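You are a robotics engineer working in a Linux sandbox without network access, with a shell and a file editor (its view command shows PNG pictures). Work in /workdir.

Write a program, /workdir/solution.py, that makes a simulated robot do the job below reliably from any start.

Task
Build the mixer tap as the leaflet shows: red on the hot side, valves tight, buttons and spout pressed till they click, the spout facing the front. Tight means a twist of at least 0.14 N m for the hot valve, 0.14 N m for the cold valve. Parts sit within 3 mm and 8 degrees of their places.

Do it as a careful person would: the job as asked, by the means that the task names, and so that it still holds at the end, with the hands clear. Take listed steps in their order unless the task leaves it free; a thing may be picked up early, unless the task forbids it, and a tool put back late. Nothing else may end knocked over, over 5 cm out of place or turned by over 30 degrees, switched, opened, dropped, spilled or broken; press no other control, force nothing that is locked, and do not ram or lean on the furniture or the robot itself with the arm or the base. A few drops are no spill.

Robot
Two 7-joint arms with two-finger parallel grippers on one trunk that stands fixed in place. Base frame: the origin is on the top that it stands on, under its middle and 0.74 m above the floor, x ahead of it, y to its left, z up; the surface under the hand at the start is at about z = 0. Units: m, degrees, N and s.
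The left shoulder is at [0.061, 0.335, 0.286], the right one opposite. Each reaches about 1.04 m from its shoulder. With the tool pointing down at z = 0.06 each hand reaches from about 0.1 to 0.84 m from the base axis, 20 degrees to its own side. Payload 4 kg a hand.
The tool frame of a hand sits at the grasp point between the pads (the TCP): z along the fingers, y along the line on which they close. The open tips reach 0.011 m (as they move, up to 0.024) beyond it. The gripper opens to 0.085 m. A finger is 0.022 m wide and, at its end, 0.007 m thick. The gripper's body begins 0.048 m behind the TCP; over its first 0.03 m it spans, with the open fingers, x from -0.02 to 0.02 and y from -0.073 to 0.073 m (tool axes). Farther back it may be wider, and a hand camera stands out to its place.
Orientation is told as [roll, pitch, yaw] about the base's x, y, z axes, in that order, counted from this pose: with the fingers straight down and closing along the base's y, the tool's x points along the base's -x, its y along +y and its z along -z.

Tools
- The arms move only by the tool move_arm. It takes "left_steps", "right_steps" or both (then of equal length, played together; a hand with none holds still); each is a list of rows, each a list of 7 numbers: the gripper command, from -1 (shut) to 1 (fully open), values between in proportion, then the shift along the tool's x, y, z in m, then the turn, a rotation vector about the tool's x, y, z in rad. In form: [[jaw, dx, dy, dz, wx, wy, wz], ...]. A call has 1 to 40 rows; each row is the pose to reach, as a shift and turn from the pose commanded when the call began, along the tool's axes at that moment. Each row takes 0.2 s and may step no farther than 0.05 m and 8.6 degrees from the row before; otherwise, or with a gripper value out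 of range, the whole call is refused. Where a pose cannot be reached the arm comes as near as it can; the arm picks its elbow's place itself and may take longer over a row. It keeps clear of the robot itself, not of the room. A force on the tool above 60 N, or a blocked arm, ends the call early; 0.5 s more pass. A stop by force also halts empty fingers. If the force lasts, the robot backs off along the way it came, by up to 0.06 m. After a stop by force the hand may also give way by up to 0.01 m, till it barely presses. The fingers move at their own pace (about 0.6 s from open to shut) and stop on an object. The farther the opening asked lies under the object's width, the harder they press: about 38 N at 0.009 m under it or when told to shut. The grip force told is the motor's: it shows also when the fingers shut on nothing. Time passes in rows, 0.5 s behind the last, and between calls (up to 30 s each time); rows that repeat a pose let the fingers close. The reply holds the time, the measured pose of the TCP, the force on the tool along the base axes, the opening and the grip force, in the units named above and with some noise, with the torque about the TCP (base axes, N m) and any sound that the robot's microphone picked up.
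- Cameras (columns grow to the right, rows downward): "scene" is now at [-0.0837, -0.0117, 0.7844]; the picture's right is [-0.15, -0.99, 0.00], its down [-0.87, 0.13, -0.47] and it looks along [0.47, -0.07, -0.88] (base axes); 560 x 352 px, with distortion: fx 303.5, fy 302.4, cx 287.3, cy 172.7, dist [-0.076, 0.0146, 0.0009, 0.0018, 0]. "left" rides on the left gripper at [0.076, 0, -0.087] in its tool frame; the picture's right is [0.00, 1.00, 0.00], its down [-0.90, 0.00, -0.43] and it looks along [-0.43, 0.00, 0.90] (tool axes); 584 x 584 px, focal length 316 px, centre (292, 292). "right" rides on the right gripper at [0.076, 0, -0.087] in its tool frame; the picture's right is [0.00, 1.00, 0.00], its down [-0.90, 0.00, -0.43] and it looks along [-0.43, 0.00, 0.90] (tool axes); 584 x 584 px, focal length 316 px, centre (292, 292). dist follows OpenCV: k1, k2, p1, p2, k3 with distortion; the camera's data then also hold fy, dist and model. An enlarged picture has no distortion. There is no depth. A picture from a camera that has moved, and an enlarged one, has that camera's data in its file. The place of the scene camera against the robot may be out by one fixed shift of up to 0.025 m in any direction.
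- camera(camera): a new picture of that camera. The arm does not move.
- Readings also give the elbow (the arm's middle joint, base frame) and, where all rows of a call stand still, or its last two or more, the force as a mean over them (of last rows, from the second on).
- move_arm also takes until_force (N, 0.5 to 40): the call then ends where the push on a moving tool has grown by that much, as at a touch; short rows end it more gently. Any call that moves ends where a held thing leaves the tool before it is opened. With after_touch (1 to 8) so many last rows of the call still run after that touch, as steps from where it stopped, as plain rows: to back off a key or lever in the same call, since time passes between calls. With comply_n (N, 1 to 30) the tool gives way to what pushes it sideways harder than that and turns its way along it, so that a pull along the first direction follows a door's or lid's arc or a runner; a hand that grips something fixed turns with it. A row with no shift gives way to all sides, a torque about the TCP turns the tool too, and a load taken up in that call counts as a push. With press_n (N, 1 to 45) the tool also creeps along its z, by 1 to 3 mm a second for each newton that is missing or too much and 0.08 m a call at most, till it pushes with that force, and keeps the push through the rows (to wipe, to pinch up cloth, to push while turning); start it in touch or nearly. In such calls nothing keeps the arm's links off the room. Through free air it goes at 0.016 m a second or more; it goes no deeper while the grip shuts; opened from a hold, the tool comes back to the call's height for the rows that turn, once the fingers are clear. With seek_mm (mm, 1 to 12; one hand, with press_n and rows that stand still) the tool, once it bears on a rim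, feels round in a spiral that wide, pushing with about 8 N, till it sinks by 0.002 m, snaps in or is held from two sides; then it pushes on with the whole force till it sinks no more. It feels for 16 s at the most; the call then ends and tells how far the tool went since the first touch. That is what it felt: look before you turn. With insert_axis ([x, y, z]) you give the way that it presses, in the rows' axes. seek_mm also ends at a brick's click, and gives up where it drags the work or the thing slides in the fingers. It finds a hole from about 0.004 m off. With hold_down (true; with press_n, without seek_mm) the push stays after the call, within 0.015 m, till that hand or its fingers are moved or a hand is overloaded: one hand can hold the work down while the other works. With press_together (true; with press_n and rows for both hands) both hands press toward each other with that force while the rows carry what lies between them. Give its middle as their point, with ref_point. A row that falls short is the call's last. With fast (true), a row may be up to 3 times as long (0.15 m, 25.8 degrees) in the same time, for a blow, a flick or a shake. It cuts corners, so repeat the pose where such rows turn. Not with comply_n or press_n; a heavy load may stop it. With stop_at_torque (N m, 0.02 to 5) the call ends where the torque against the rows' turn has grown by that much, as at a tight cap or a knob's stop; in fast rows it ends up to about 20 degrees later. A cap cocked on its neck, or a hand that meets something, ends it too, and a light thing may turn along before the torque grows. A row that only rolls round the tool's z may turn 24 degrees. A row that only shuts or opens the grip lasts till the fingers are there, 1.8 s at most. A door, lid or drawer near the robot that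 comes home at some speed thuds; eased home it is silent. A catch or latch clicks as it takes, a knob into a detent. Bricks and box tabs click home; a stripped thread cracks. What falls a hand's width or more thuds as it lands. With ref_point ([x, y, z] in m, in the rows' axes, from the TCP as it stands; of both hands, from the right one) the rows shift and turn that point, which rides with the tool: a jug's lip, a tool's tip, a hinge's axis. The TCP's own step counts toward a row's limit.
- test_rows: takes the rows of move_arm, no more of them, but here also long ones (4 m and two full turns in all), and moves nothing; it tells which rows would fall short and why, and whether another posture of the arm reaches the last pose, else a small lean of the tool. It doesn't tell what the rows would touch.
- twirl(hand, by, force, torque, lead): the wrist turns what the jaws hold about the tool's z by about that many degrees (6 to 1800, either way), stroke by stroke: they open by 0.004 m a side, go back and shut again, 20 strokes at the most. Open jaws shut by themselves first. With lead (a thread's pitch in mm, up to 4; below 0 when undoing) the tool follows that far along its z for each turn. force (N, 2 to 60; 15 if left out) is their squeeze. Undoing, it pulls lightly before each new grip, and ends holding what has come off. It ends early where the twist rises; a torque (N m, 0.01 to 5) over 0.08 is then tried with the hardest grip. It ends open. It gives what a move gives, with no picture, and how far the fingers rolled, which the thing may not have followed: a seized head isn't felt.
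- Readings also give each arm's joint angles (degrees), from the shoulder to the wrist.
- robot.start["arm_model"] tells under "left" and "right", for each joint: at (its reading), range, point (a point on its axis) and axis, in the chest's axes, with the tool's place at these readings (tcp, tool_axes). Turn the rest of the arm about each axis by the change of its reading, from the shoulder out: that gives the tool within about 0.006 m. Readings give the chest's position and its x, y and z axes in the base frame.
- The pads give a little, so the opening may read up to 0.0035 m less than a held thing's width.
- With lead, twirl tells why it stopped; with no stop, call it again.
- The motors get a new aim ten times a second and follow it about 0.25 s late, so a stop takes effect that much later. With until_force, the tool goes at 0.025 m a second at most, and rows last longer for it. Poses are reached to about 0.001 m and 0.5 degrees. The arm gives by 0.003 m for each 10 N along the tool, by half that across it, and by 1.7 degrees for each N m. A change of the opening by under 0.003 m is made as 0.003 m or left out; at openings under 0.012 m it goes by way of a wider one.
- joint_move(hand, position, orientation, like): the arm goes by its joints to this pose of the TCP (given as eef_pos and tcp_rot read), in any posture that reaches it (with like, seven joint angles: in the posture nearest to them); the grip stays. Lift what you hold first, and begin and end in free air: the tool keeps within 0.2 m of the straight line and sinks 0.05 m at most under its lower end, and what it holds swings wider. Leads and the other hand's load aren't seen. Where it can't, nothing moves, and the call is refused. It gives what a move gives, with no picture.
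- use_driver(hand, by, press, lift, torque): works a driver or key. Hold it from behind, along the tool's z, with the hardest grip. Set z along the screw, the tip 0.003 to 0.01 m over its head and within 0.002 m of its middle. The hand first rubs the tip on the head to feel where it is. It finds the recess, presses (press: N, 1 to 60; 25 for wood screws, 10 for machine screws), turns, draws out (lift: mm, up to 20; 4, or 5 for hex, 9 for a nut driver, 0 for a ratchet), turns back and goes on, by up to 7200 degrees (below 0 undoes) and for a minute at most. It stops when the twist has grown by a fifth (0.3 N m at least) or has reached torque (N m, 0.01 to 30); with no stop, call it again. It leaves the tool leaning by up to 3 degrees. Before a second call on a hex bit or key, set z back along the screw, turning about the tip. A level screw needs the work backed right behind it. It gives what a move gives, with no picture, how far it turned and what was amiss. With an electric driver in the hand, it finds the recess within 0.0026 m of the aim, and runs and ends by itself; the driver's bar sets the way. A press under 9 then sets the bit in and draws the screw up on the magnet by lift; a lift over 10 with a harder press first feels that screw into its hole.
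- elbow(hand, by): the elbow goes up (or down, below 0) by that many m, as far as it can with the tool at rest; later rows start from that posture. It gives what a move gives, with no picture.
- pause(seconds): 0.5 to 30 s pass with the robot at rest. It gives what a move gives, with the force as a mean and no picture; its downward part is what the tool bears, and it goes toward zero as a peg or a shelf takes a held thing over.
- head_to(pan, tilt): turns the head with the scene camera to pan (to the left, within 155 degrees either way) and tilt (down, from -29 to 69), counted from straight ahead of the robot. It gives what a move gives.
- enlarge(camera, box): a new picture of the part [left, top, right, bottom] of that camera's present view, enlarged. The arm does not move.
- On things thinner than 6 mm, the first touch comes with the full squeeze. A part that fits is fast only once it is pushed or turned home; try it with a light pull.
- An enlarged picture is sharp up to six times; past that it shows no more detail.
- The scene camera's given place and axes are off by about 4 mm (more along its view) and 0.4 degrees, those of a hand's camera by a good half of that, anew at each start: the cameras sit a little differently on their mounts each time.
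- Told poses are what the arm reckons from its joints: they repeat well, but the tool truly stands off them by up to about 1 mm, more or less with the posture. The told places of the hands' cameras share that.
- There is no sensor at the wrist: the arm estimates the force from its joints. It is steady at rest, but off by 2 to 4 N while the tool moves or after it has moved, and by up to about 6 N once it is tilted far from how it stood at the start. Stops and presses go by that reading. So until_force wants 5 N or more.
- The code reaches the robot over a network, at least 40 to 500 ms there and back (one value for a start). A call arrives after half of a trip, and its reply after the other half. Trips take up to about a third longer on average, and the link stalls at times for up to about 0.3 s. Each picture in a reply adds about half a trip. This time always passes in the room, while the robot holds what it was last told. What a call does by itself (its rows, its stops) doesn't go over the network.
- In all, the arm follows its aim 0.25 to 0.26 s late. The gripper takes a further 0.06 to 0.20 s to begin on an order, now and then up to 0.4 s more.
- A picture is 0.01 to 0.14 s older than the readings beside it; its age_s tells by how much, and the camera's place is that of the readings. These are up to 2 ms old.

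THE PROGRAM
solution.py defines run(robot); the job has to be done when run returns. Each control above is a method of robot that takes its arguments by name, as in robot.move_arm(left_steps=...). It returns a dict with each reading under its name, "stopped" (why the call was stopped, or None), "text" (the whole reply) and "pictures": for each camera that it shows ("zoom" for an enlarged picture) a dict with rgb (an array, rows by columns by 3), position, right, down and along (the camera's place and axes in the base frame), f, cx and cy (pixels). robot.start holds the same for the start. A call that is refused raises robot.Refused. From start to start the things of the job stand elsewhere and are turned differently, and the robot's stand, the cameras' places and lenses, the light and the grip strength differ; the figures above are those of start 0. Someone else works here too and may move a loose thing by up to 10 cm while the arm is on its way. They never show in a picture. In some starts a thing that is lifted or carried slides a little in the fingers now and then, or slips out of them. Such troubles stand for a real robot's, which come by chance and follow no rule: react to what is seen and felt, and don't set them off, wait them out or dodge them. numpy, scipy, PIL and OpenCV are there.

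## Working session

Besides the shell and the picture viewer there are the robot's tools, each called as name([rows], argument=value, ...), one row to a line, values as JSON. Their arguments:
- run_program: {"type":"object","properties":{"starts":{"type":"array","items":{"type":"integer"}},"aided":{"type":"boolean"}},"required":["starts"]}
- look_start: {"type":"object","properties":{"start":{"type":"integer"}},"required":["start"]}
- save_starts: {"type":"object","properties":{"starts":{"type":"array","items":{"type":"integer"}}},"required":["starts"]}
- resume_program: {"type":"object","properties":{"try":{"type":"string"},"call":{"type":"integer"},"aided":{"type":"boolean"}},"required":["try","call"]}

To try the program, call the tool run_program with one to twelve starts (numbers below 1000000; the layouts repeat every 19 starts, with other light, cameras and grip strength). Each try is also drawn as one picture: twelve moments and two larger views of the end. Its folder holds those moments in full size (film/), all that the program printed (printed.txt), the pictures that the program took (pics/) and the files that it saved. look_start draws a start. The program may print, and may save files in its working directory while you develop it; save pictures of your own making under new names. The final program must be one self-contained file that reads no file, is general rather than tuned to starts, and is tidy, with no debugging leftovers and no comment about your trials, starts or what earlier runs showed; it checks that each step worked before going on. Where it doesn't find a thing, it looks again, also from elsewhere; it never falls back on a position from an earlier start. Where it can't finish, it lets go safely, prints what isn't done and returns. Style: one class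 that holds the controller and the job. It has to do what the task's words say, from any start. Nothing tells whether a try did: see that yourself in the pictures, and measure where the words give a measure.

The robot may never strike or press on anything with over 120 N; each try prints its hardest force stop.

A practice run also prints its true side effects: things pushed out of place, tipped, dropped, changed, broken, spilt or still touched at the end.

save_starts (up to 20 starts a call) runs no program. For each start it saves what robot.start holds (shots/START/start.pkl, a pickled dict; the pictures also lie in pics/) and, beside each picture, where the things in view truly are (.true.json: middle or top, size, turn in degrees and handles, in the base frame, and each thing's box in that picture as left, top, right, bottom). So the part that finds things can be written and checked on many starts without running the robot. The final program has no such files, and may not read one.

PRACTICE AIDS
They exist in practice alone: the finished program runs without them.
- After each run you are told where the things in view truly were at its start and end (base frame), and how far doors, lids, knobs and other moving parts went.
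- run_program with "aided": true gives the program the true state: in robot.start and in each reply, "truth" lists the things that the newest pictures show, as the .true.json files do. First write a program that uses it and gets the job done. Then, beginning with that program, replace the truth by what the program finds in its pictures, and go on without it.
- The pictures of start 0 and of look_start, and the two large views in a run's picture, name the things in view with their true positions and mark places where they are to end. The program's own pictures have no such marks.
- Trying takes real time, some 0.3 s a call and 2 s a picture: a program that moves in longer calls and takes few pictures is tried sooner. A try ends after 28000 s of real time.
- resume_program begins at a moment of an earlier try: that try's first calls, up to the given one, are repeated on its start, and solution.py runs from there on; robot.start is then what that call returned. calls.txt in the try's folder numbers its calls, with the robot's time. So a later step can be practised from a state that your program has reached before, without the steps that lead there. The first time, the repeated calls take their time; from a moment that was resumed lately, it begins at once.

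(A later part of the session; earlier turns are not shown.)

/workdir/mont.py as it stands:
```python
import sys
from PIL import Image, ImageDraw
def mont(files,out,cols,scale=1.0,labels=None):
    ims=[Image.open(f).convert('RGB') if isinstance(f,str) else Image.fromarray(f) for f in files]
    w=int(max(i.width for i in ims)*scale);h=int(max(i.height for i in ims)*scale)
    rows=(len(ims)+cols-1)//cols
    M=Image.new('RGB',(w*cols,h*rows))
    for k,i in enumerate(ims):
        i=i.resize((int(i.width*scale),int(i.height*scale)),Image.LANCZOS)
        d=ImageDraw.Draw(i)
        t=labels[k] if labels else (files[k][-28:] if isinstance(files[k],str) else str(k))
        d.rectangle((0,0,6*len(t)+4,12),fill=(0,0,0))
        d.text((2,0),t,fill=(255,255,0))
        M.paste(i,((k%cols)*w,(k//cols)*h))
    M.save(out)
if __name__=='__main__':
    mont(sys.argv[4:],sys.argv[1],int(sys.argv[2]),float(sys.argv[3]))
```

View /workdir/v/a.png

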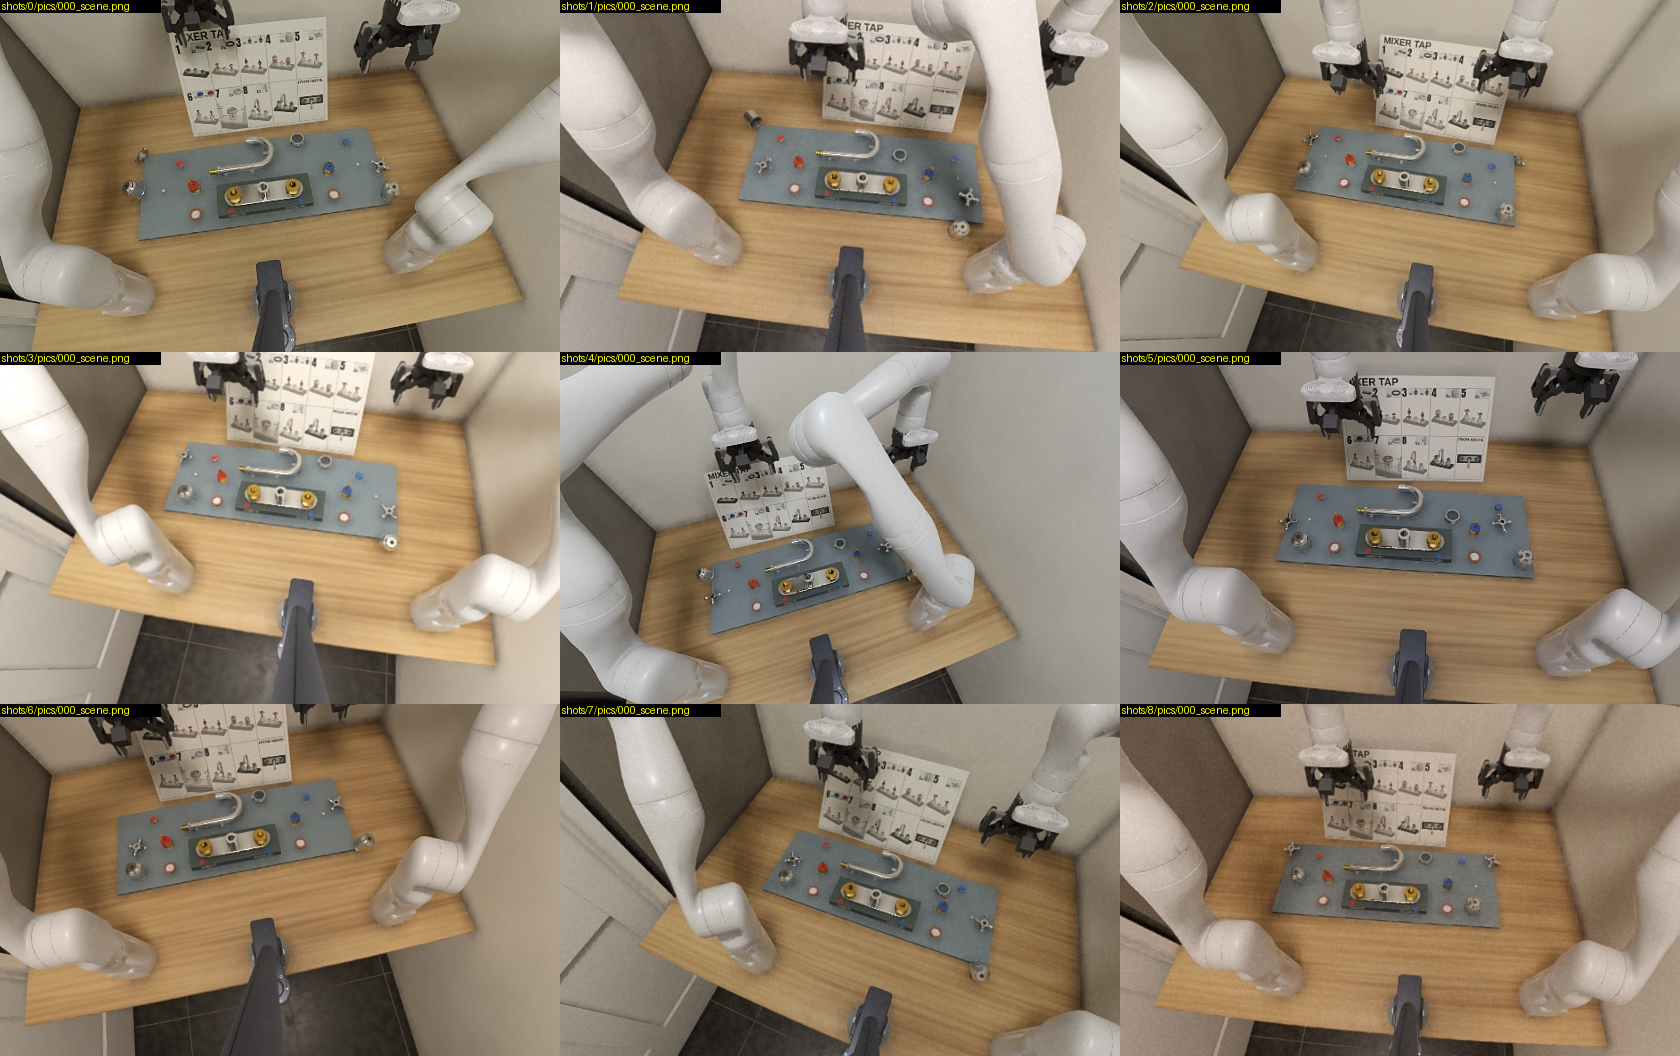

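View /workdir/v/b.png

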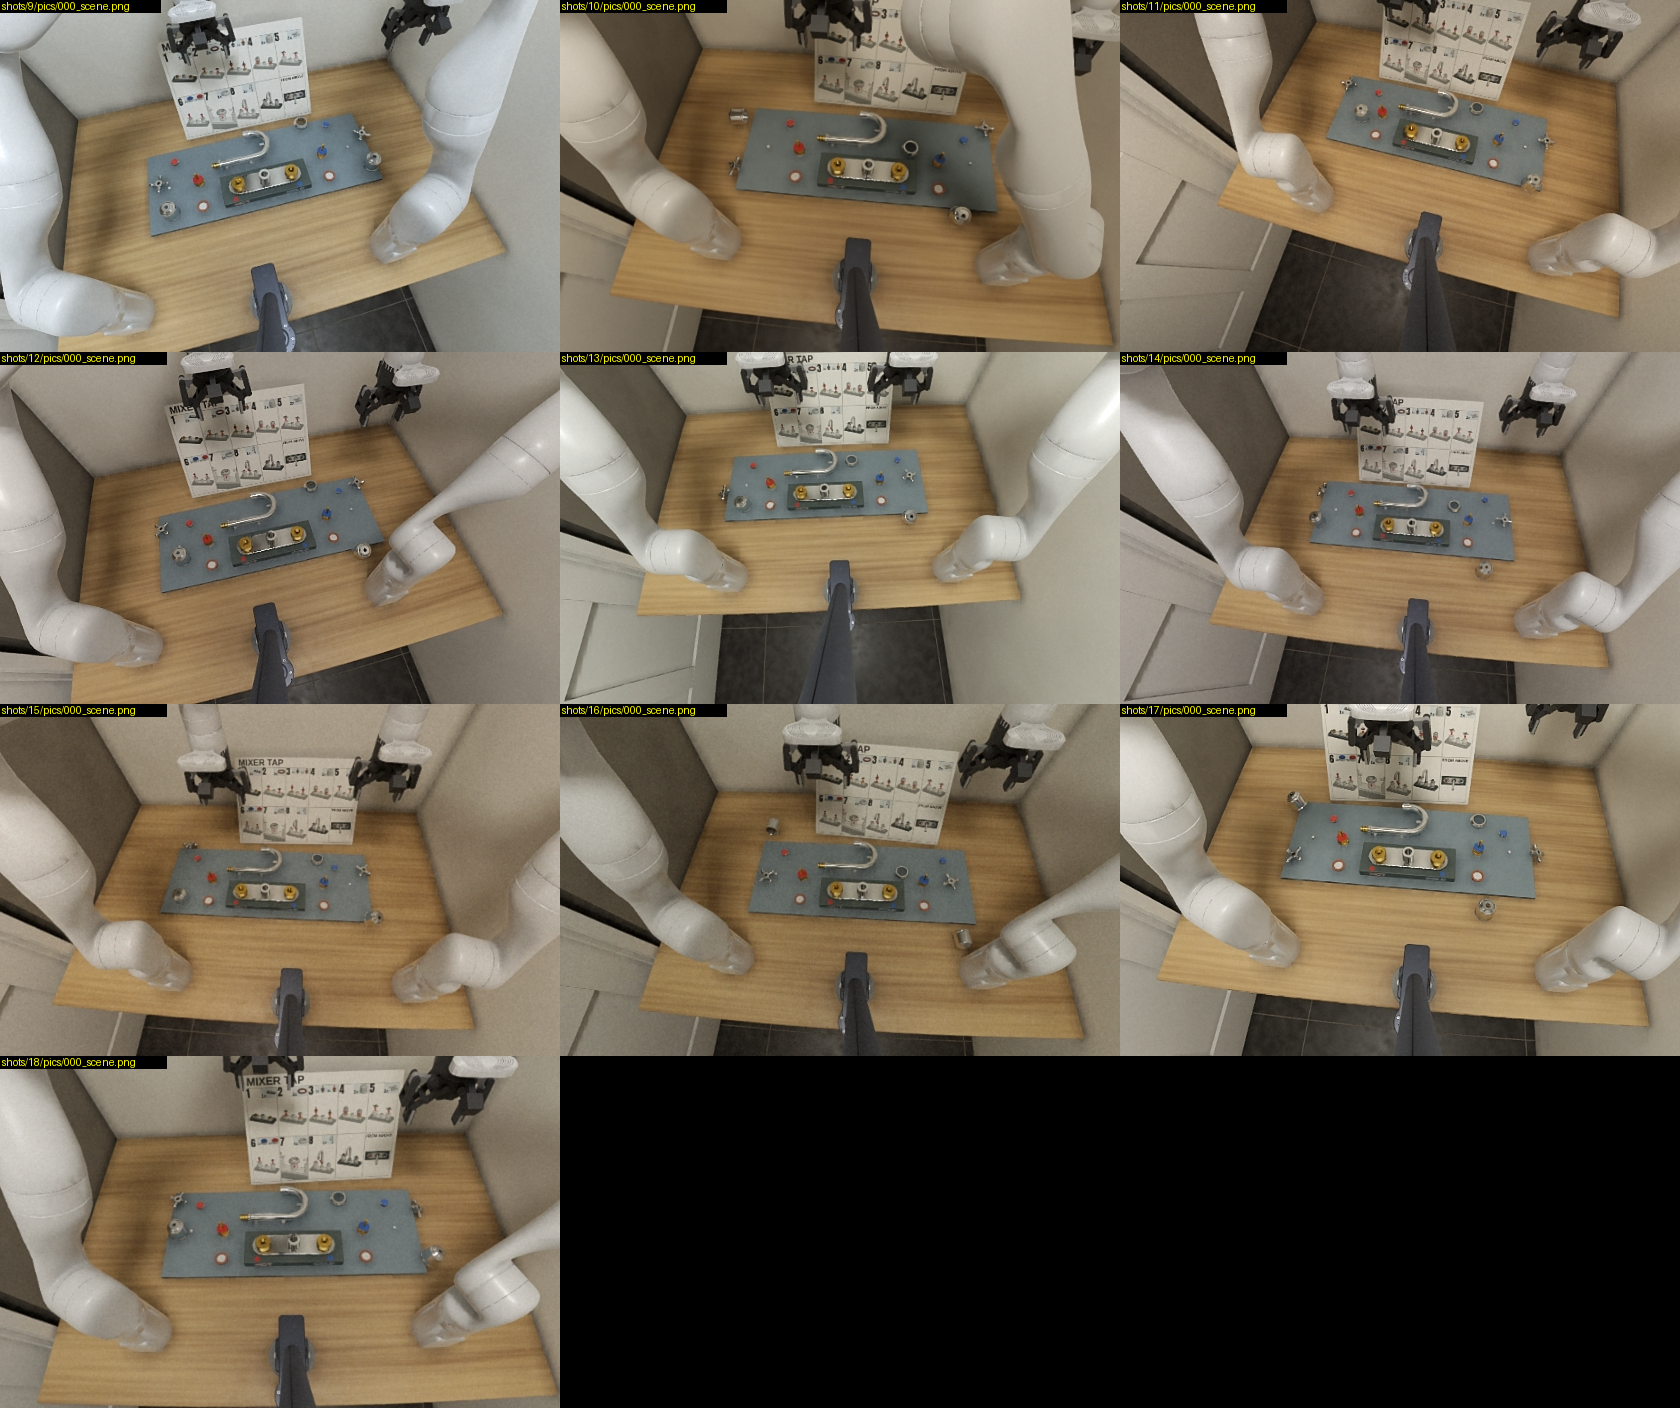

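```bash
cd /workdir; python3 - <<'E'
import json,pickle
import numpy as np
for s in range(19):
    T={}
    for c in ['scene','left','right']:
        for t in json.load(open(f'shots/{s}/pics/000_{c}.true.json'))['things']:
            T[(t['name'],tuple(t['centre']))]=t
    b=[t for t in T.values() if t['name']=='tap body'][0]
    print(s,'body',b['centre'],b['yaw'], 'leaflet',[t['centre'] for t in T.values() if t['name']=='tap leaflet'])
    o=np.array(b['centre']);o[2]=0
    for n in ['valve cover','cross handle','spout ring','hot button','cold button']:
        print('   ',n,' | '.join(f"{np.round(np.array(t['centre'])-o,3).tolist()} y{t['yaw']} t{t['tilt']}" for t in T.values() if t['name']==n))
    print('   ',[(t['name'],np.round(np.array(t['centre'])-o,3).tolist(),t['yaw']) for t in T.values() if t['name'] in('spout','hot valve','cold valve','fibre washer')]) if s in (0,9,17) else 0
E
```

```text
0 body [0.265, -0.01, 0.045] -90.0 leaflet [[0.6, -0.028, 0.133]]
    valve cover [0.071, 0.356, 0.031] y-148.0 t24 | [-0.043, -0.337, 0.036] y136.0 t0
    cross handle [0.189, 0.347, 0.016] y-164.0 t45 | [0.044, -0.336, 0.021] y-36.0 t0
    spout ring [0.169, -0.118, 0.019] y-75.0 t0
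    hot button [0.14, 0.229, 0.018] y5.0 t0
    cold button [0.14, -0.26, 0.018] y-90.0 t0
    [('fibre washer', [-0.025, 0.185, 0.023], -90.0), ('fibre washer', [-0.025, -0.185, 0.023], -90.0), ('hot valve', [0.05, 0.185, 0.046], -90.0), ('cold valve', [0.05, -0.185, 0.046], -90.0), ('spout', [0.135, 0.047, 0.03], 20.0)]
1 body [0.265, -0.01, 0.045] -90.0 leaflet [[0.596, -0.077, 0.133]]
    valve cover [0.204, 0.367, 0.023] y137.0 t90 | [-0.098, -0.266, 0.024] y105.0 t0
    cross handle [0.036, 0.289, 0.021] y164.0 t0 | [-0.002, -0.3, 0.021] y-106.0 t0
    spout ring [0.115, -0.105, 0.019] y22.0 t0
    hot button [0.14, 0.26, 0.018] y-90.0 t0
    cold button [0.123, -0.272, 0.018] y-65.0 t0
2 body [0.315, 0.09, 0.045] -90.0 leaflet [[0.634, 0.027, 0.133]]
    valve cover [-0.007, 0.315, 0.036] y-7.0 t0 | [-0.04, -0.304, 0.036] y-114.0 t0
    cross handle [0.124, 0.354, 0.011] y112.0 t13 | [0.165, -0.354, 0.014] y160.0 t37
    spout ring [0.17, -0.153, 0.019] y168.0 t0
    hot button [0.14, 0.26, 0.018] y-90.0 t0
    cold button [0.121, -0.265, 0.018] y8.0 t0
3 body [0.315, 0.09, 0.045] -90.0 leaflet [[0.628, 0.094, 0.133]]
    valve cover [-0.02, 0.275, 0.036] y-90.0 t0 | [-0.087, -0.31, 0.03] y55.0 t22
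    cross handle [0.121, 0.331, 0.021] y170.0 t0 | [0.011, -0.311, 0.021] y49.0 t0
    spout ring [0.163, -0.115, 0.019] y-32.0 t0
    hot button [0.128, 0.233, 0.018] y-90.0 t0
    cold button [0.127, -0.223, 0.018] y39.0 t0
4 body [0.265, -0.01, 0.045] -90.0 leaflet [[0.596, 0.046, 0.133]]
    valve cover [0.14, 0.356, 0.031] y74.0 t23 | [-0.074, -0.359, 0.029] y40.0 t16
    cross handle [0.052, 0.328, 0.021] y-89.0 t0 | [0.06, -0.311, 0.021] y150.0 t0
    spout ring [0.126, -0.143, 0.019] y-135.0 t0
    hot button [0.154, 0.242, 0.018] y174.0 t0
    cold button [0.138, -0.271, 0.018] y-90.0 t0
5 body [0.315, 0.04, 0.045] -90.0 leaflet [[0.641, 0.032, 0.133]]
    valve cover [-0.02, 0.275, 0.036] y-90.0 t0 | [-0.029, -0.311, 0.036] y150.0 t0
    cross handle [0.046, 0.333, 0.021] y4.0 t0 | [0.084, -0.264, 0.021] y-80.0 t0
    spout ring [0.097, -0.127, 0.019] y-81.0 t0
    hot button [0.14, 0.26, 0.018] y-90.0 t0
    cold button [0.14, -0.26, 0.018] y-90.0 t0
6 body [0.315, 0.04, 0.045] -90.0 leaflet [[0.628, 0.036, 0.133]]
    valve cover [-0.02, 0.275, 0.036] y-90.0 t0 | [-0.064, -0.362, 0.029] y96.0 t17
    cross handle [0.06, 0.275, 0.021] y-110.0 t0 | [0.085, -0.32, 0.021] y137.0 t0
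    spout ring [0.162, -0.098, 0.019] y142.0 t0
    hot button [0.148, 0.226, 0.018] y-35.0 t0
    cold button [0.131, -0.239, 0.018] y-146.0 t0
7 body [0.315, 0.09, 0.045] -90.0 leaflet [[0.63, 0.16, 0.133]]
    valve cover [-0.02, 0.275, 0.036] y-90.0 t0 | [-0.096, -0.314, 0.033] y42.0 t42
    cross handle [0.057, 0.294, 0.021] y-56.0 t0 | [0.048, -0.308, 0.021] y171.0 t0
    spout ring [0.12, -0.177, 0.019] y178.0 t0
    hot button [0.154, 0.22, 0.018] y39.0 t0
    cold button [0.145, -0.231, 0.018] y90.0 t0
8 body [0.315, 0.09, 0.045] -90.0 leaflet [[0.631, 0.117, 0.133]]
    valve cover [0.047, 0.277, 0.036] y-51.0 t0 | [-0.017, -0.26, 0.036] y-177.0 t0
    cross handle [0.157, 0.336, 0.021] y-80.0 t0 | [0.156, -0.332, 0.021] y64.0 t0
    spout ring [0.153, -0.115, 0.019] y83.0 t0
    hot button [0.138, 0.238, 0.018] y-98.0 t0
    cold button [0.148, -0.233, 0.018] y33.0 t0
9 body [0.315, -0.06, 0.045] -90.0 leaflet [[0.64, -0.06, 0.133]]
    valve cover [-0.02, 0.275, 0.036] y-90.0 t0 | [-0.017, -0.322, 0.036] y-7.0 t0
    cross handle [0.077, 0.302, 0.021] y82.0 t0 | [0.093, -0.334, 0.021] y-33.0 t0
    spout ring [0.187, -0.161, 0.019] y-13.0 t0
    hot button [0.145, 0.253, 0.018] y125.0 t0
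    cold button [0.159, -0.237, 0.018] y-72.0 t0
    [('fibre washer', [-0.025, 0.185, 0.023], -90.0), ('fibre washer', [-0.025, -0.185, 0.023], -90.0), ('hot valve', [0.05, 0.185, 0.046], -90.0), ('cold valve', [0.05, -0.185, 0.046], -90.0), ('spout', [0.135, 0.047, 0.03], 20.0)]
10 body [0.265, -0.01, 0.045] -90.0 leaflet [[0.59, -0.049, 0.133]]
    valve cover [0.148, 0.383, 0.023] y-177.0 t90 | [-0.095, -0.235, 0.029] y-7.0 t16
    cross handle [-0.008, 0.354, 0.014] y156.0 t36 | [0.175, -0.323, 0.021] y92.0 t0
    spout ring [0.09, -0.113, 0.019] y94.0 t0
    hot button [0.14, 0.227, 0.018] y145.0 t0
    cold button [0.132, -0.262, 0.018] y11.0 t0
11 body [0.315, 0.04, 0.045] -90.0 leaflet [[0.625, 0.082, 0.133]]
    valve cover [0.034, 0.249, 0.036] y93.0 t0 | [-0.061, -0.301, 0.036] y52.0 t0
    cross handle [0.142, 0.335, 0.021] y-90.0 t0 | [0.095, -0.338, 0.021] y-174.0 t0
    spout ring [0.159, -0.104, 0.019] y-81.0 t0
    hot button [0.134, 0.226, 0.018] y-44.0 t0
    cold button [0.142, -0.237, 0.018] y-169.0 t0
12 body [0.265, -0.06, 0.045] -90.0 leaflet [[0.6, -0.044, 0.133]]
    valve cover [0.018, 0.269, 0.036] y-176.0 t0 | [-0.091, -0.251, 0.03] y-25.0 t19
    cross handle [0.13, 0.327, 0.021] y45.0 t0 | [0.155, -0.329, 0.021] y-94.0 t0
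    spout ring [0.181, -0.174, 0.019] y-175.0 t0
    hot button [0.133, 0.24, 0.018] y100.0 t0
    cold button [0.14, -0.26, 0.018] y-90.0 t0
13 body [0.315, 0.04, 0.045] -90.0 leaflet [[0.641, 0.01, 0.133]]
    valve cover [-0.02, 0.275, 0.036] y-90.0 t0 | [-0.092, -0.269, 0.03] y5.0 t18
    cross handle [0.035, 0.352, 0.015] y-86.0 t31 | [0.067, -0.291, 0.022] y-70.0 t3
    spout ring [0.142, -0.095, 0.019] y-4.0 t0
    hot button [0.14, 0.26, 0.018] y-90.0 t0
    cold button [0.14, -0.26, 0.018] y-90.0 t0
14 body [0.315, 0.04, 0.045] -90.0 leaflet [[0.622, 0.052, 0.133]]
    valve cover [0.008, 0.327, 0.036] y-134.0 t0 | [-0.114, -0.237, 0.024] y-20.0 t0
    cross handle [0.142, 0.349, 0.016] y-31.0 t42 | [0.071, -0.313, 0.021] y80.0 t0
    spout ring [0.114, -0.14, 0.019] y-123.0 t0
    hot button [0.136, 0.236, 0.018] y-138.0 t0
    cold button [0.154, -0.251, 0.018] y4.0 t0
15 body [0.315, 0.09, 0.045] -90.0 leaflet [[0.646, 0.002, 0.133]]
    valve cover [-0.02, 0.275, 0.036] y-90.0 t0 | [-0.066, -0.339, 0.031] y-165.0 t23
    cross handle [0.201, 0.304, 0.016] y-95.0 t32 | [0.114, -0.325, 0.021] y-122.0 t0
    spout ring [0.156, -0.167, 0.019] y-130.0 t0
    hot button [0.14, 0.26, 0.018] y-90.0 t0
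    cold button [0.123, -0.227, 0.018] y-89.0 t0
16 body [0.265, -0.01, 0.045] -90.0 leaflet [[0.585, -0.058, 0.133]]
    valve cover [0.247, 0.317, 0.023] y-96.0 t90 | [-0.123, -0.288, 0.023] y-83.0 t90
    cross handle [0.047, 0.302, 0.021] y-45.0 t0 | [0.06, -0.275, 0.021] y-70.0 t0
    spout ring [0.087, -0.123, 0.019] y180.0 t0
    hot button [0.14, 0.26, 0.018] y-90.0 t0
    cold button [0.14, -0.26, 0.018] y-90.0 t0
17 body [0.315, 0.04, 0.045] -90.0 leaflet [[0.628, 0.092, 0.133]]
    valve cover [0.178, 0.352, 0.03] y141.0 t21 | [-0.116, -0.205, 0.024] y-20.0 t0
    cross handle [-0.004, 0.314, 0.021] y150.0 t0 | [0.064, -0.352, 0.015] y-73.0 t32
    spout ring [0.157, -0.191, 0.019] y8.0 t0
    hot button [0.127, 0.228, 0.018] y-106.0 t0
    cold button [0.12, -0.261, 0.018] y82.0 t0
    [('fibre washer', [-0.025, 0.185, 0.023], -90.0), ('fibre washer', [-0.025, -0.185, 0.023], -90.0), ('hot valve', [0.05, 0.185, 0.046], -90.0), ('cold valve', [0.05, -0.185, 0.046], -90.0), ('spout', [0.135, 0.047, 0.03], 20.0)]
18 body [0.265, -0.01, 0.045] -90.0 leaflet [[0.591, -0.096, 0.133]]
    valve cover [0.056, 0.309, 0.036] y25.0 t0 | [-0.028, -0.359, 0.03] y23.0 t20
    cross handle [0.158, 0.324, 0.021] y70.0 t0 | [0.12, -0.35, 0.016] y8.0 t33
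    spout ring [0.156, -0.131, 0.019] y100.0 t0
    hot button [0.14, 0.26, 0.018] y-90.0 t0
    cold button [0.14, -0.26, 0.018] y-90.0 t0
```

```bash
cd /workdir; mkdir -p dev; cat > dev/base.py <<'E'
import numpy as np, cv2, pickle, json
from scipy.spatial.transform import Rotation as Rot
R0=np.diag([-1.,1.,-1.])
def rpy2R(rpy): return Rot.from_euler('xyz',rpy,degrees=True).as_matrix()@R0
def R2rpy(R): return Rot.from_matrix(R@R0.T).as_euler('xyz',degrees=True)
def rz(a): return Rot.from_euler('z',a,degrees=True).as_matrix()
def ry(a): return Rot.from_euler('y',a,degrees=True).as_matrix()
def rx(a): return Rot.from_euler('x',a,degrees=True).as_matrix()
def down(yaw,pitch=0): return rz(yaw)@ry(pitch)@R0
class B:
    def __init__(s,robot):
        s.r=robot; s.last=robot.start; s.n=0
        s.jaw={h:min(1,s.last[h+'_opening']/0.0425-1) for h in('left','right')}
    def up(s,r,show=False):
        if 'left_eef_pos' in r: s.last=r
        if show: print(r['text'])
        return r
    def pos(s,h): return np.array(s.last[h+'_eef_pos'],float)
    def R(s,h): return rpy2R(s.last[h+'_tcp_rot'])
    def st(s,h,tag=''):
        r=s.last
        print(tag,h,'t',r['clock'],r[h+'_eef_pos'],r[h+'_tcp_rot'],'F',r[h+'_ft_force'],'M',r[h+'_moment'],'op',r[h+'_opening'],r[h+'_finger_force'],'stop',r['stopped'], 'J',r[h+'_joint angles'])
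    def rows(s,h,p,R,jaw,step=0.04,ang=8):
        p0,Ra=s.pos(h),s.R(h)
        d=Ra.T@(np.array(p)-p0); w=Rot.from_matrix(Ra.T@R).as_rotvec()
        n=int(max(1,np.ceil(np.linalg.norm(d)/step),np.ceil(np.degrees(np.linalg.norm(w))/ang)))
        return [[float(jaw),*map(float,d*k/n),*map(float,w*k/n)] for k in range(1,n+1)]
    def go(s,h,p,R=None,w=None,step=0.04,ang=8,hold=0,show=False,**kw):
        if R is None: R=s.R(h)
        if w is not None: s.jaw[h]=float(np.clip(w/0.0425-1,-1,1))
        rows=s.rows(h,p,R,s.jaw[h],step,ang); rows+=[rows[-1]]*hold
        r=s.up(s.r.move_arm(**{h+'_steps':rows[:40]},**kw),show)
        if len(rows)>40 and not r['stopped']: return s.go(h,p,R,w,step,ang,hold,show,**kw)
        return r
    def grip(s,h,w,show=False):
        s.jaw[h]=float(np.clip(w/0.0425-1,-1,1))
        return s.up(s.r.move_arm(**{h+'_steps':[[s.jaw[h],0,0,0,0,0,0]]}),show)
    def pic(s,cam,name=None):
        r=s.up(s.r.camera(camera=cam)); p=r['pictures'][cam]
        if name: s.save(p,name,r)
        return p
    def zoom(s,cam,box,name=None):
        r=s.up(s.r.enlarge(camera=cam,box=[int(b) for b in box])); p=r['pictures']['zoom']
        if name: s.save(p,name,r)
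        return p
    def save(s,p,name,r=None):
        cv2.imwrite(name+'.png',p['rgb'][:,:,::-1])
        d={k:(v.tolist() if isinstance(v,np.ndarray) else v) for k,v in p.items() if k!='rgb'}
        if r is not None: d['truth']=r.get('truth')
        json.dump(d,open(name+'.json','w'))
    def look(s,h,target,dist,yaw=0,pitch=0,name=None,off=0):
        R=down(yaw,pitch)
        al=R@np.array([-0.43,0,0.903]); cam=np.array(target)-dist*al
        s.go(h,cam-R@np.array([0.076,0,-0.087]),R)
        return s.pic(h,name)
def proj(p,X):
    d=np.asarray(X,float)-p['position']; z=d@p['along']
    return np.stack([p['cx']+p['f']*(d@p['right'])/z,p['cy']+p.get('fy',p['f'])*(d@p['down'])/z],-1)
E
cat > dev/e1.py <<'E'
def run(robot):
    b=B(robot)
    print(robot.start.keys()); print(robot.start.get('truth'))
    b.go('left',[0.40,0.33,0.32],down(0),show=True)
    print(b.last.keys(), b.last['pictures'].keys())
    r=b.up(robot.head_to(pan=0,tilt=50),True)
    p=b.pic('scene','s0')
    c=proj(p,[[0.6,-0.028+y,z] for y in(-0.21,0.21) for z in(0,0.26)]); print(c)
    lo=c.min(0)-15;hi=c.max(0)+15
    z=b.zoom('scene',[*lo,*hi],'leaf'); print(b.last['text'],{k:v for k,v in z.items() if k!='rgb'},z['rgb'].shape)
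    W=(hi-lo)
    for i in range(3):
        for j in range(2):
            l=lo+W*[i*0.3,j*0.42]
            b.zoom('scene',[*l,*(l+W*[0.4,0.58])],f'leaf{i}{j}')
    b.up(robot.head_to(pan=0,tilt=65),True)
    p=b.pic('scene','s1')
    for n,X in dict(body=[0.265,-0.01,0.04],L=[0.33,0.26,0.02],R=[0.32,-0.27,0.02],sp=[0.4,0,0.03]).items():
        c=proj(p,X); b.zoom('scene',[c[0]-60,c[1]-50,c[0]+60,c[1]+50],'z'+n)
    b.look('left',[0.265,0.065,0.05],0.19,0,0,'l_body_hot')
    b.zoom('left',[200,200,384,384],'l_body_hotz'); print(b.last['text'])
    b.look('left',[0.265,-0.01,0.05],0.19,0,0,'l_body_mid')
    b.zoom('left',[200,200,384,384],'l_body_midz')
    b.look('left',[0.24,0.175,0.02],0.2,0,0,'l_washer')
    b.zoom('left',[240,240,344,344],'l_washerz')
    b.look('left',[0.315,0.175,0.045],0.2,0,-25,'l_valve')
    b.zoom('left',[220,220,364,364],'l_valvez')
    b.look('left',[0.336,0.346,0.03],0.2,0,0,'l_cover')
    b.zoom('left',[220,220,364,364],'l_coverz')
    b.look('left',[0.454,0.337,0.016],0.2,0,0,'l_handle')
    b.zoom('left',[220,220,364,364],'l_handlez')
    b.look('left',[0.405,0.219,0.016],0.2,0,-20,'l_button')
    b.zoom('left',[250,250,334,334],'l_buttonz')
    b.look('left',[0.39,0.07,0.03],0.22,0,0,'l_spout')
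    b.zoom('left',[292,200,476,384],'l_spoutz')
    b.go('left',[0.35,0.3,0.3],down(0))
    b.look('right',[0.434,-0.128,0.02],0.2,0,0,'r_ring')
    b.zoom('right',[220,220,364,364],'r_ringz')
    b.look('right',[0.309,-0.346,0.02],0.2,0,0,'r_handle')
    b.zoom('right',[220,220,364,364],'r_handlez')
    b.look('right',[0.222,-0.347,0.036],0.2,0,0,'r_cover')
    b.zoom('right',[220,220,364,364],'r_coverz')
    b.st('right')
E
cat dev/base.py dev/e1.py > solution.py
```

```text
(no output)
```

run_program(starts=[0], aided=true)

```text
start 0: the program ran to its end; ended at 51 s after 50 calls; force stops 0; side effects: none; picture: runs/002_start0/film.png
truly, at the start (base frame, m): fibre washer middle [0.24, 0.175, 0.023], turned -90.0 degrees; valve cover middle [0.336, 0.346, 0.031], turned -148.0 degrees; cross handle middle [0.454, 0.337, 0.016], turned -164.0 degrees; fibre washer middle [0.24, -0.195, 0.023], turned -90.0 degrees; valve cover middle [0.222, -0.347, 0.036], turned 136.0 degrees; cross handle middle [0.309, -0.346, 0.021], turned -36.0 degrees; spout ring middle [0.434, -0.128, 0.019], turned -75.0 degrees; hot valve middle [0.315, 0.175, 0.046], turned -90.0 degrees; hot button middle [0.405, 0.219, 0.018], turned 5.0 degrees; cold valve middle [0.315, -0.195, 0.046], turned -90.0 degrees; cold button middle [0.405, -0.27, 0.018], turned -90.0 degrees; spout middle [0.4, 0.037, 0.03], turned 20.0 degrees; tap leaflet middle [0.6, -0.028, 0.133], turned -90.0 degrees; tap parts board middle [0.325, -0.01, 0.014], turned -90.0 degrees; tap body middle [0.265, -0.01, 0.045], turned -90.0 degrees
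truly, at the end (base frame, m): fibre washer middle [0.24, 0.175, 0.023], turned -90.0 degrees; valve cover middle [0.336, 0.346, 0.031], turned -148.0 degrees; cross handle middle [0.454, 0.337, 0.016], turned -164.0 degrees; fibre washer middle [0.24, -0.195, 0.023], turned -90.0 degrees; valve cover middle [0.222, -0.347, 0.036], turned 136.0 degrees; cross handle middle [0.309, -0.346, 0.021], turned -36.0 degrees; spout ring middle [0.434, -0.128, 0.019], turned -75.0 degrees; hot valve middle [0.315, 0.175, 0.046], turned -90.0 degrees; hot button middle [0.405, 0.219, 0.018], turned 5.0 degrees; cold valve middle [0.315, -0.195, 0.046], turned -90.0 degrees; cold button middle [0.405, -0.27, 0.018], turned -90.0 degrees; spout middle [0.4, 0.037, 0.03], turned 20.0 degrees; tap body middle [0.265, -0.01, 0.045], turned -90.0 degrees; tap parts board middle [0.325, -0.01, 0.014], turned -90.0 degrees; tap leaflet middle [0.6, -0.028, 0.133], turned -90.0 degrees
les: [-33.5, 7.1, -37.4, 98.2, 4.4, 76.3, 175.3]
left_elbow: [0.096, 0.3619, 0.7039]
right_eef_pos: [0.3588, -0.2863, 0.3519]
right_tcp_rot: [0.0, 0.0, 0.2]
right_ft_force: [0.1, 0.1, 0.0]
right_moment: [-0.01, 0.04, -0.02]
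right_opening: 0.0852
right_finger_force: 0.1
right_joint angles: [113.3, -31.6, 67.4, 101.0, 29.0, 92.1, 132.0]
right_elbow: [0.154, -0.524, 0.647]
chest position: [-0.0001, -0.0, 0.2858]
chest axes: [[1.0, 0.0, 0.0], [0.0, 1.0, 0.0], [0.0, 0.0, 1.0]]
head pan, tilt: [0.1, 50.0] {'position': array([-6.610e-02,  2.000e-04,  8.019e-01]), 'right': array([ 0.0017, -1.    ,  0.    ]), 'down': array([-0.7659, -0.0013, -0.643 ]), 'along': array([ 0.643 ,  0.0011, -0.7659]), 'f': 928.1, 'cx': 248.6, 'cy': 264.4, 'age_s': 0.039} (350, 560, 3)
clock: 9.6
left_eef_pos: [0.4001, 0.33, 0.32]
left_tcp_rot: [0.0, 0.0, 0.0]
left_ft_force: [2.5, -0.9, -0.1]
left_moment: [0.21, 0.25, 0.09]
left_opening: 0.0852
left_finger_force: 0.0
left_joint angles: [-33.5, 7.1, -37.4, 98.2, 4.4, 76.3, 175.3]
left_elbow: [0.096, 0.3619, 0.7039]
right_eef_pos: [0.3588, -0.2863, 0.3519]
right_tcp_rot: [0.0, 0.0, 0.2]
right_ft_force: [0.0, 0.1, 0.1]
right_moment: [0.0, 0.03, -0.03]
right_opening: 0.0852
right_finger_force: 0.1
right_joint angles: [113.3, -31.6, 67.4, 101.0, 29.0, 92.1, 132.0]
right_elbow: [0.154, -0.524, 0.647]
chest position: [-0.0001, -0.0, 0.2858]
chest axes: [[1.0, 0.0, 0.0], [0.0, 1.0, 0.0], [0.0, 0.0, 1.0]]
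head pan, tilt: [0.1, 65.0]
clock: 15.4
left_eef_pos: [0.26, 0.0659, 0.1354]
left_tcp_rot: [0.0, 0.0, 0.0]
left_ft_force: [0.3, 0.2, 1.1]
left_moment: [-0.11, 0.11, 0.13]
left_opening: 0.0852
left_finger_force: 0.0
left_joint angles: [20.0, 24.0, -42.5, 121.1, 23.5, 43.3, 102.4]
left_elbow: [0.2189, 0.2799, 0.672]
right_eef_pos: [0.3588, -0.2862, 0.3519]
right_tcp_rot: [0.0, 0.0, 0.3]
right_ft_force: [0.0, 0.0, 0.0]
right_moment: [0.01, 0.0, -0.02]
right_opening: 0.0852
right_finger_force: 0.1
right_joint angles: [113.3, -31.6, 67.4, 101.0, 29.0, 92.1, 132.0]
right_elbow: [0.154, -0.524, 0.647]
left joints allow a turn about the tool's z of: [130.0, -360.0]
chest position: [-0.0001, -0.0, 0.2858]
chest axes: [[1.0, 0.0, 0.0], [0.0, 1.0, 0.0], [0.0, 0.0, 1.0]]
head pan, tilt: [0.1, 65.0]
 right t 50.0 [0.2924, -0.3282, 0.117] [-0.3, -0.2, 0.6] F [0.1, 0.5, -0.3] M [-0.09, -0.05, -0.13] op 0.0852 0.2 stop stopped in row 2 (right hand): the arm was blocked; the commanded pose is now the measured one J [117.3, -35.0, 94.9, 141.6, 51.0, 47.9, 119.8]
```

```bash
cd /workdir; ls runs/002_start0 runs/002_start0/pics | head -100; head -c 3000 runs/002_start0/printed.txt; cat runs/002_start0/calls.txt | cut -c1-200
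```

```text
runs/002_start0:
calls.txt
film
film.png
l_body_hot.json
l_body_hot.png
l_body_hotz.json
l_body_hotz.png
l_body_mid.json
l_body_mid.png
l_body_midz.json
l_body_midz.png
l_button.json
l_button.png
l_buttonz.json
l_buttonz.png
l_cover.json
l_cover.png
l_coverz.json
l_coverz.png
l_handle.json
l_handle.png
l_handlez.json
l_handlez.png
l_spout.json
l_spout.png
l_spoutz.json
l_spoutz.png
l_valve.json
l_valve.png
l_valvez.json
l_valvez.png
l_washer.json
l_washer.png
l_washerz.json
l_washerz.png
leaf.json
leaf.png
leaf00.json
leaf00.png
leaf01.json
leaf01.png
leaf10.json
leaf10.png
leaf11.json
leaf11.png
leaf20.json
leaf20.png
leaf21.json
leaf21.png
pics
printed.txt
r_cover.json
r_cover.png
r_coverz.json
r_coverz.png
r_handle.json
r_handle.png
r_handlez.json
r_handlez.png
r_ring.json
r_ring.png
r_ringz.json
r_ringz.png
s0.json
s0.png
s1.json
s1.png
solution.py
zL.json
zL.png
zR.json
zR.png
zbody.json
zbody.png
zsp.json
zsp.png

runs/002_start0/pics:
000_left.json
000_left.png
000_right.json
000_right.png
000_scene.json
000_scene.png
003_scene.json
003_scene.png
004_zoom.json
004_zoom.png
005_zoom.json
005_zoom.png
006_zoom.json
006_zoom.png
007_zoom.json
007_zoom.png
008_zoom.json
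008_zoom.png
009_zoom.json
009_zoom.png
010_zoom.json
dict_keys(['stopped', 'text', 'clock', 'left_eef_pos', 'left_tcp_rot', 'left_ft_force', 'left_moment', 'left_opening', 'left_finger_force', 'left_joint angles', 'left_elbow', 'right_eef_pos', 'right_tcp_rot', 'right_ft_force', 'right_moment', 'right_opening', 'right_finger_force', 'right_joint angles', 'right_elbow', 'chest position', 'chest axes', 'head pan, tilt', 'truth', 'pictures', 'arm_model'])
[{'name': 'fibre washer', 'centre': [0.24, 0.175, 0.023], 'size': [0.034, 0.034, 0.004], 'yaw': -90.0, 'tilt': 0, 'foot_top_z': [0.021, 0.025]}, {'name': 'valve cover', 'centre': [0.336, 0.346, 0.031], 'size': [0.047, 0.047, 0.047], 'yaw': -148.0, 'tilt': 24, 'foot_top_z': [-0.004, 0.065]}, {'name': 'cross handle', 'centre': [0.454, 0.337, 0.016], 'size': [0.057, 0.057, 0.018], 'yaw': -164.0, 'tilt': 45, 'foot_top_z': [-0.019, 0.05]}, {'name': 'fibre washer', 'centre': [0.24, -0.195, 0.023], 'size': [0.034, 0.034, 0.004], 'yaw': -90.0, 'tilt': 0, 'foot_top_z': [0.021, 0.025]}, {'name': 'valve cover', 'centre': [0.222, -0.347, 0.036], 'size': [0.047, 0.047, 0.047], 'yaw': 136.0, 'tilt': 0, 'foot_top_z': [0.012, 0.059]}, {'name': 'cross handle', 'centre': [0.309, -0.346, 0.021], 'size': [0.057, 0.057, 0.018], 'yaw': -36.0, 'tilt': 0, 'foot_top_z': [0.012, 0.03]}, {'name': 'spout ring', 'centre': [0.434, -0.128, 0.019], 'size': [0.048, 0.048, 0.014], 'yaw': -75.0, 'tilt': 0, 'foot_top_z': [0.012, 0.026]}, {'name': 'hot valve', 'centre': [0.315, 0.175, 0.046], 'size': [0.03, 0.03, 0.063], 'yaw': -90.0, 'tilt': 0, 'foot_top_z': [0.014, 0.077]}, {'name': 'hot button', 'centre': [0.405, 0.219, 0.018], 'size': [0.021, 0.021, 0.012], 'yaw': 5.0, 'tilt': 0, 'foot_top_z': [0.012, 0.024]}, {'name': 'cold valve', 'centre': [0.315, -0.195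, 0.046], 'size': [0.03, 0.03, 0.063], 'yaw': -90.0, 'tilt': 0, 'foot_top_z': [0.014, 0.077]}, {'name': 'cold button', 'centre': [0.405, -0.27, 0.018], 'size': [0.021, 0.021, 0.012], 'yaw': -90.0, 'tilt': 0, 'foot_top_z': [0.012, 0.024]}, {'name': 'spout', 'centre': [0.4, 0.037, 0.03], 'size': [0.027, 0.114, 0.19], 'yaw': 20.0, 'tilt': 90, 'foot_top_z': [0.016, 0.044]}, {'name': 'tap leaflet', 'centre': [0.6, -0.028, 0.133], 'size': [0.42, 0.193, 0.265], 'yaw': -90.0, 'tilt': 0, 'foot_top_z': [0.0, 0.265]}, {'name': 'tap parts board', 'centre': [0.325, -0.01, 0.014], 'size': [0.68, 0.26, 0.028], 'yaw': -90.0, 'tilt': 0, 'foot_top_z': [0.0, 0.028]}, {'name': 'tap body', 'centre': [0.265, -0.01, 0.045], 'size': [0.25, 0.09, 0.066], 'yaw': -90.0, 'tilt': 0, 'foot_top_z': [0.012, 0.078]}]
clock: 2.8
left_eef_pos: [0.3998, 0.3303, 0.3199]
left_tcp_rot: [-0.1, 0.0, 0.0]
left_ft_force: [2.3, -0.7, -0.2]
left_moment: [0.2, 0.22, 0.09]
left_opening: 0.0852
left_finger_force: 0.1
left_joint angles: [-33.7, 7.0, -37.5, 98.3, 4.3, 76.2, 175.4]
left_elbow: [0.096, 0.3619, 0.7039]
right_eef_pos: [0.3588, -0.2863, 0.3519]
right_tcp_rot: [0.0, 0.0, 0.2]
right_ft_force: [0.1, 0.1, 0.1]
right_moment: [0.0, 0.05, 0.0]
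right_opening: 0.0852
right_fin1 2.8 s move_arm
2 4.2 s head_to
3 4.5 s camera
4 5.0 s enlarge
5 5.5 s enlarge
6 6.0 s enlarge
7 6.5 s enlarge
8 7.0 s enlarge
9 7.5 s enlarge
10 7.9 s enlarge
11 9.6 s head_to
12 9.9 s camera
13 10.4 s enlarge
14 10.9 s enlarge
15 11.3 s enlarge
16 11.8 s enlarge
17 15.4 s move_arm
18 15.7 s camera
19 16.2 s enlarge
20 17.6 s move_arm
21 17.9 s camera
22 18.4 s enlarge
23 21.2 s move_arm
24 21.5 s camera
25 22.0 s enlarge
26 24.0 s move_arm
27 24.3 s camera
28 24.8 s enlarge
29 28.4 s move_arm
30 28.7 s camera
31 29.2 s enlarge
32 32.0 s move_arm
33 32.3 s camera
34 32.8 s enlarge
35 35.4 s move_arm
36 35.7 s camera
37 36.2 s enlarge
38 38.4 s move_arm
39 38.7 s camera
40 39.2 s enlarge
41 41.8 s move_arm
42 44.4 s move_arm
43 44.7 s camera
44 45.2 s enlarge
45 47.8 s move_arm
46 48.1 s camera
47 48.6 s enlarge
48 50.0 s move_arm
49 50.3 s camera
50 50.8 s enlarge
```

```bash
cd /workdir/runs/002_start0; python3 ../../mont.py ../../v/a.png 3 1 leaf00.png leaf10.png leaf20.png leaf01.png leaf11.png leaf21.png
```

```text
(no output)
```

View /workdir/v/a.png

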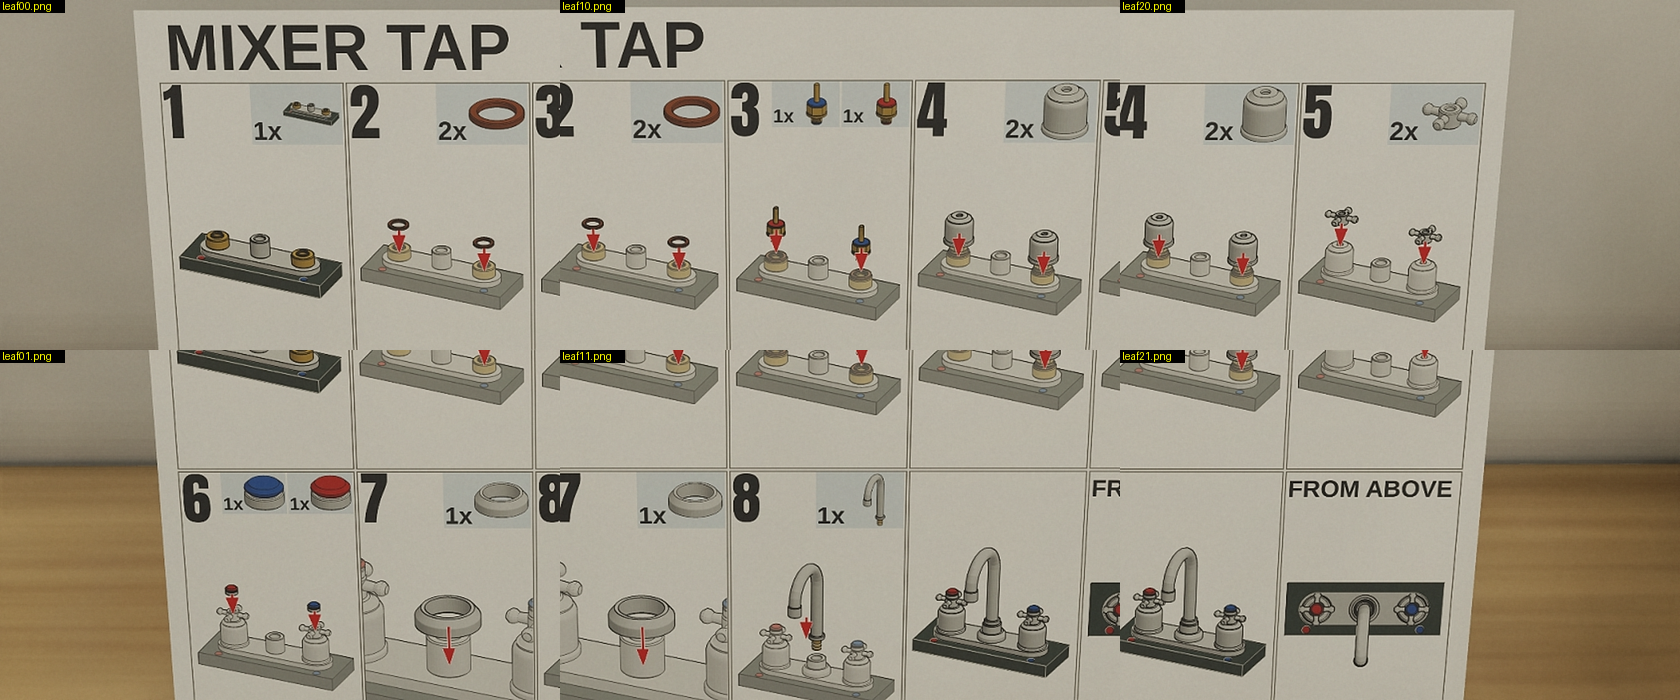

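```bash
cd /workdir/runs/002_start0; python3 ../../mont.py ../../v/a.png 3 0.95 l_body_hot.png l_body_hotz.png l_body_midz.png l_washerz.png l_valvez.png l_buttonz.png;  python3 ../../mont.py ../../v/b.png 3 0.95 l_coverz.png l_handlez.png l_spoutz.png r_ringz.png r_handlez.png r_cover.png
```

```text
(no output)
```

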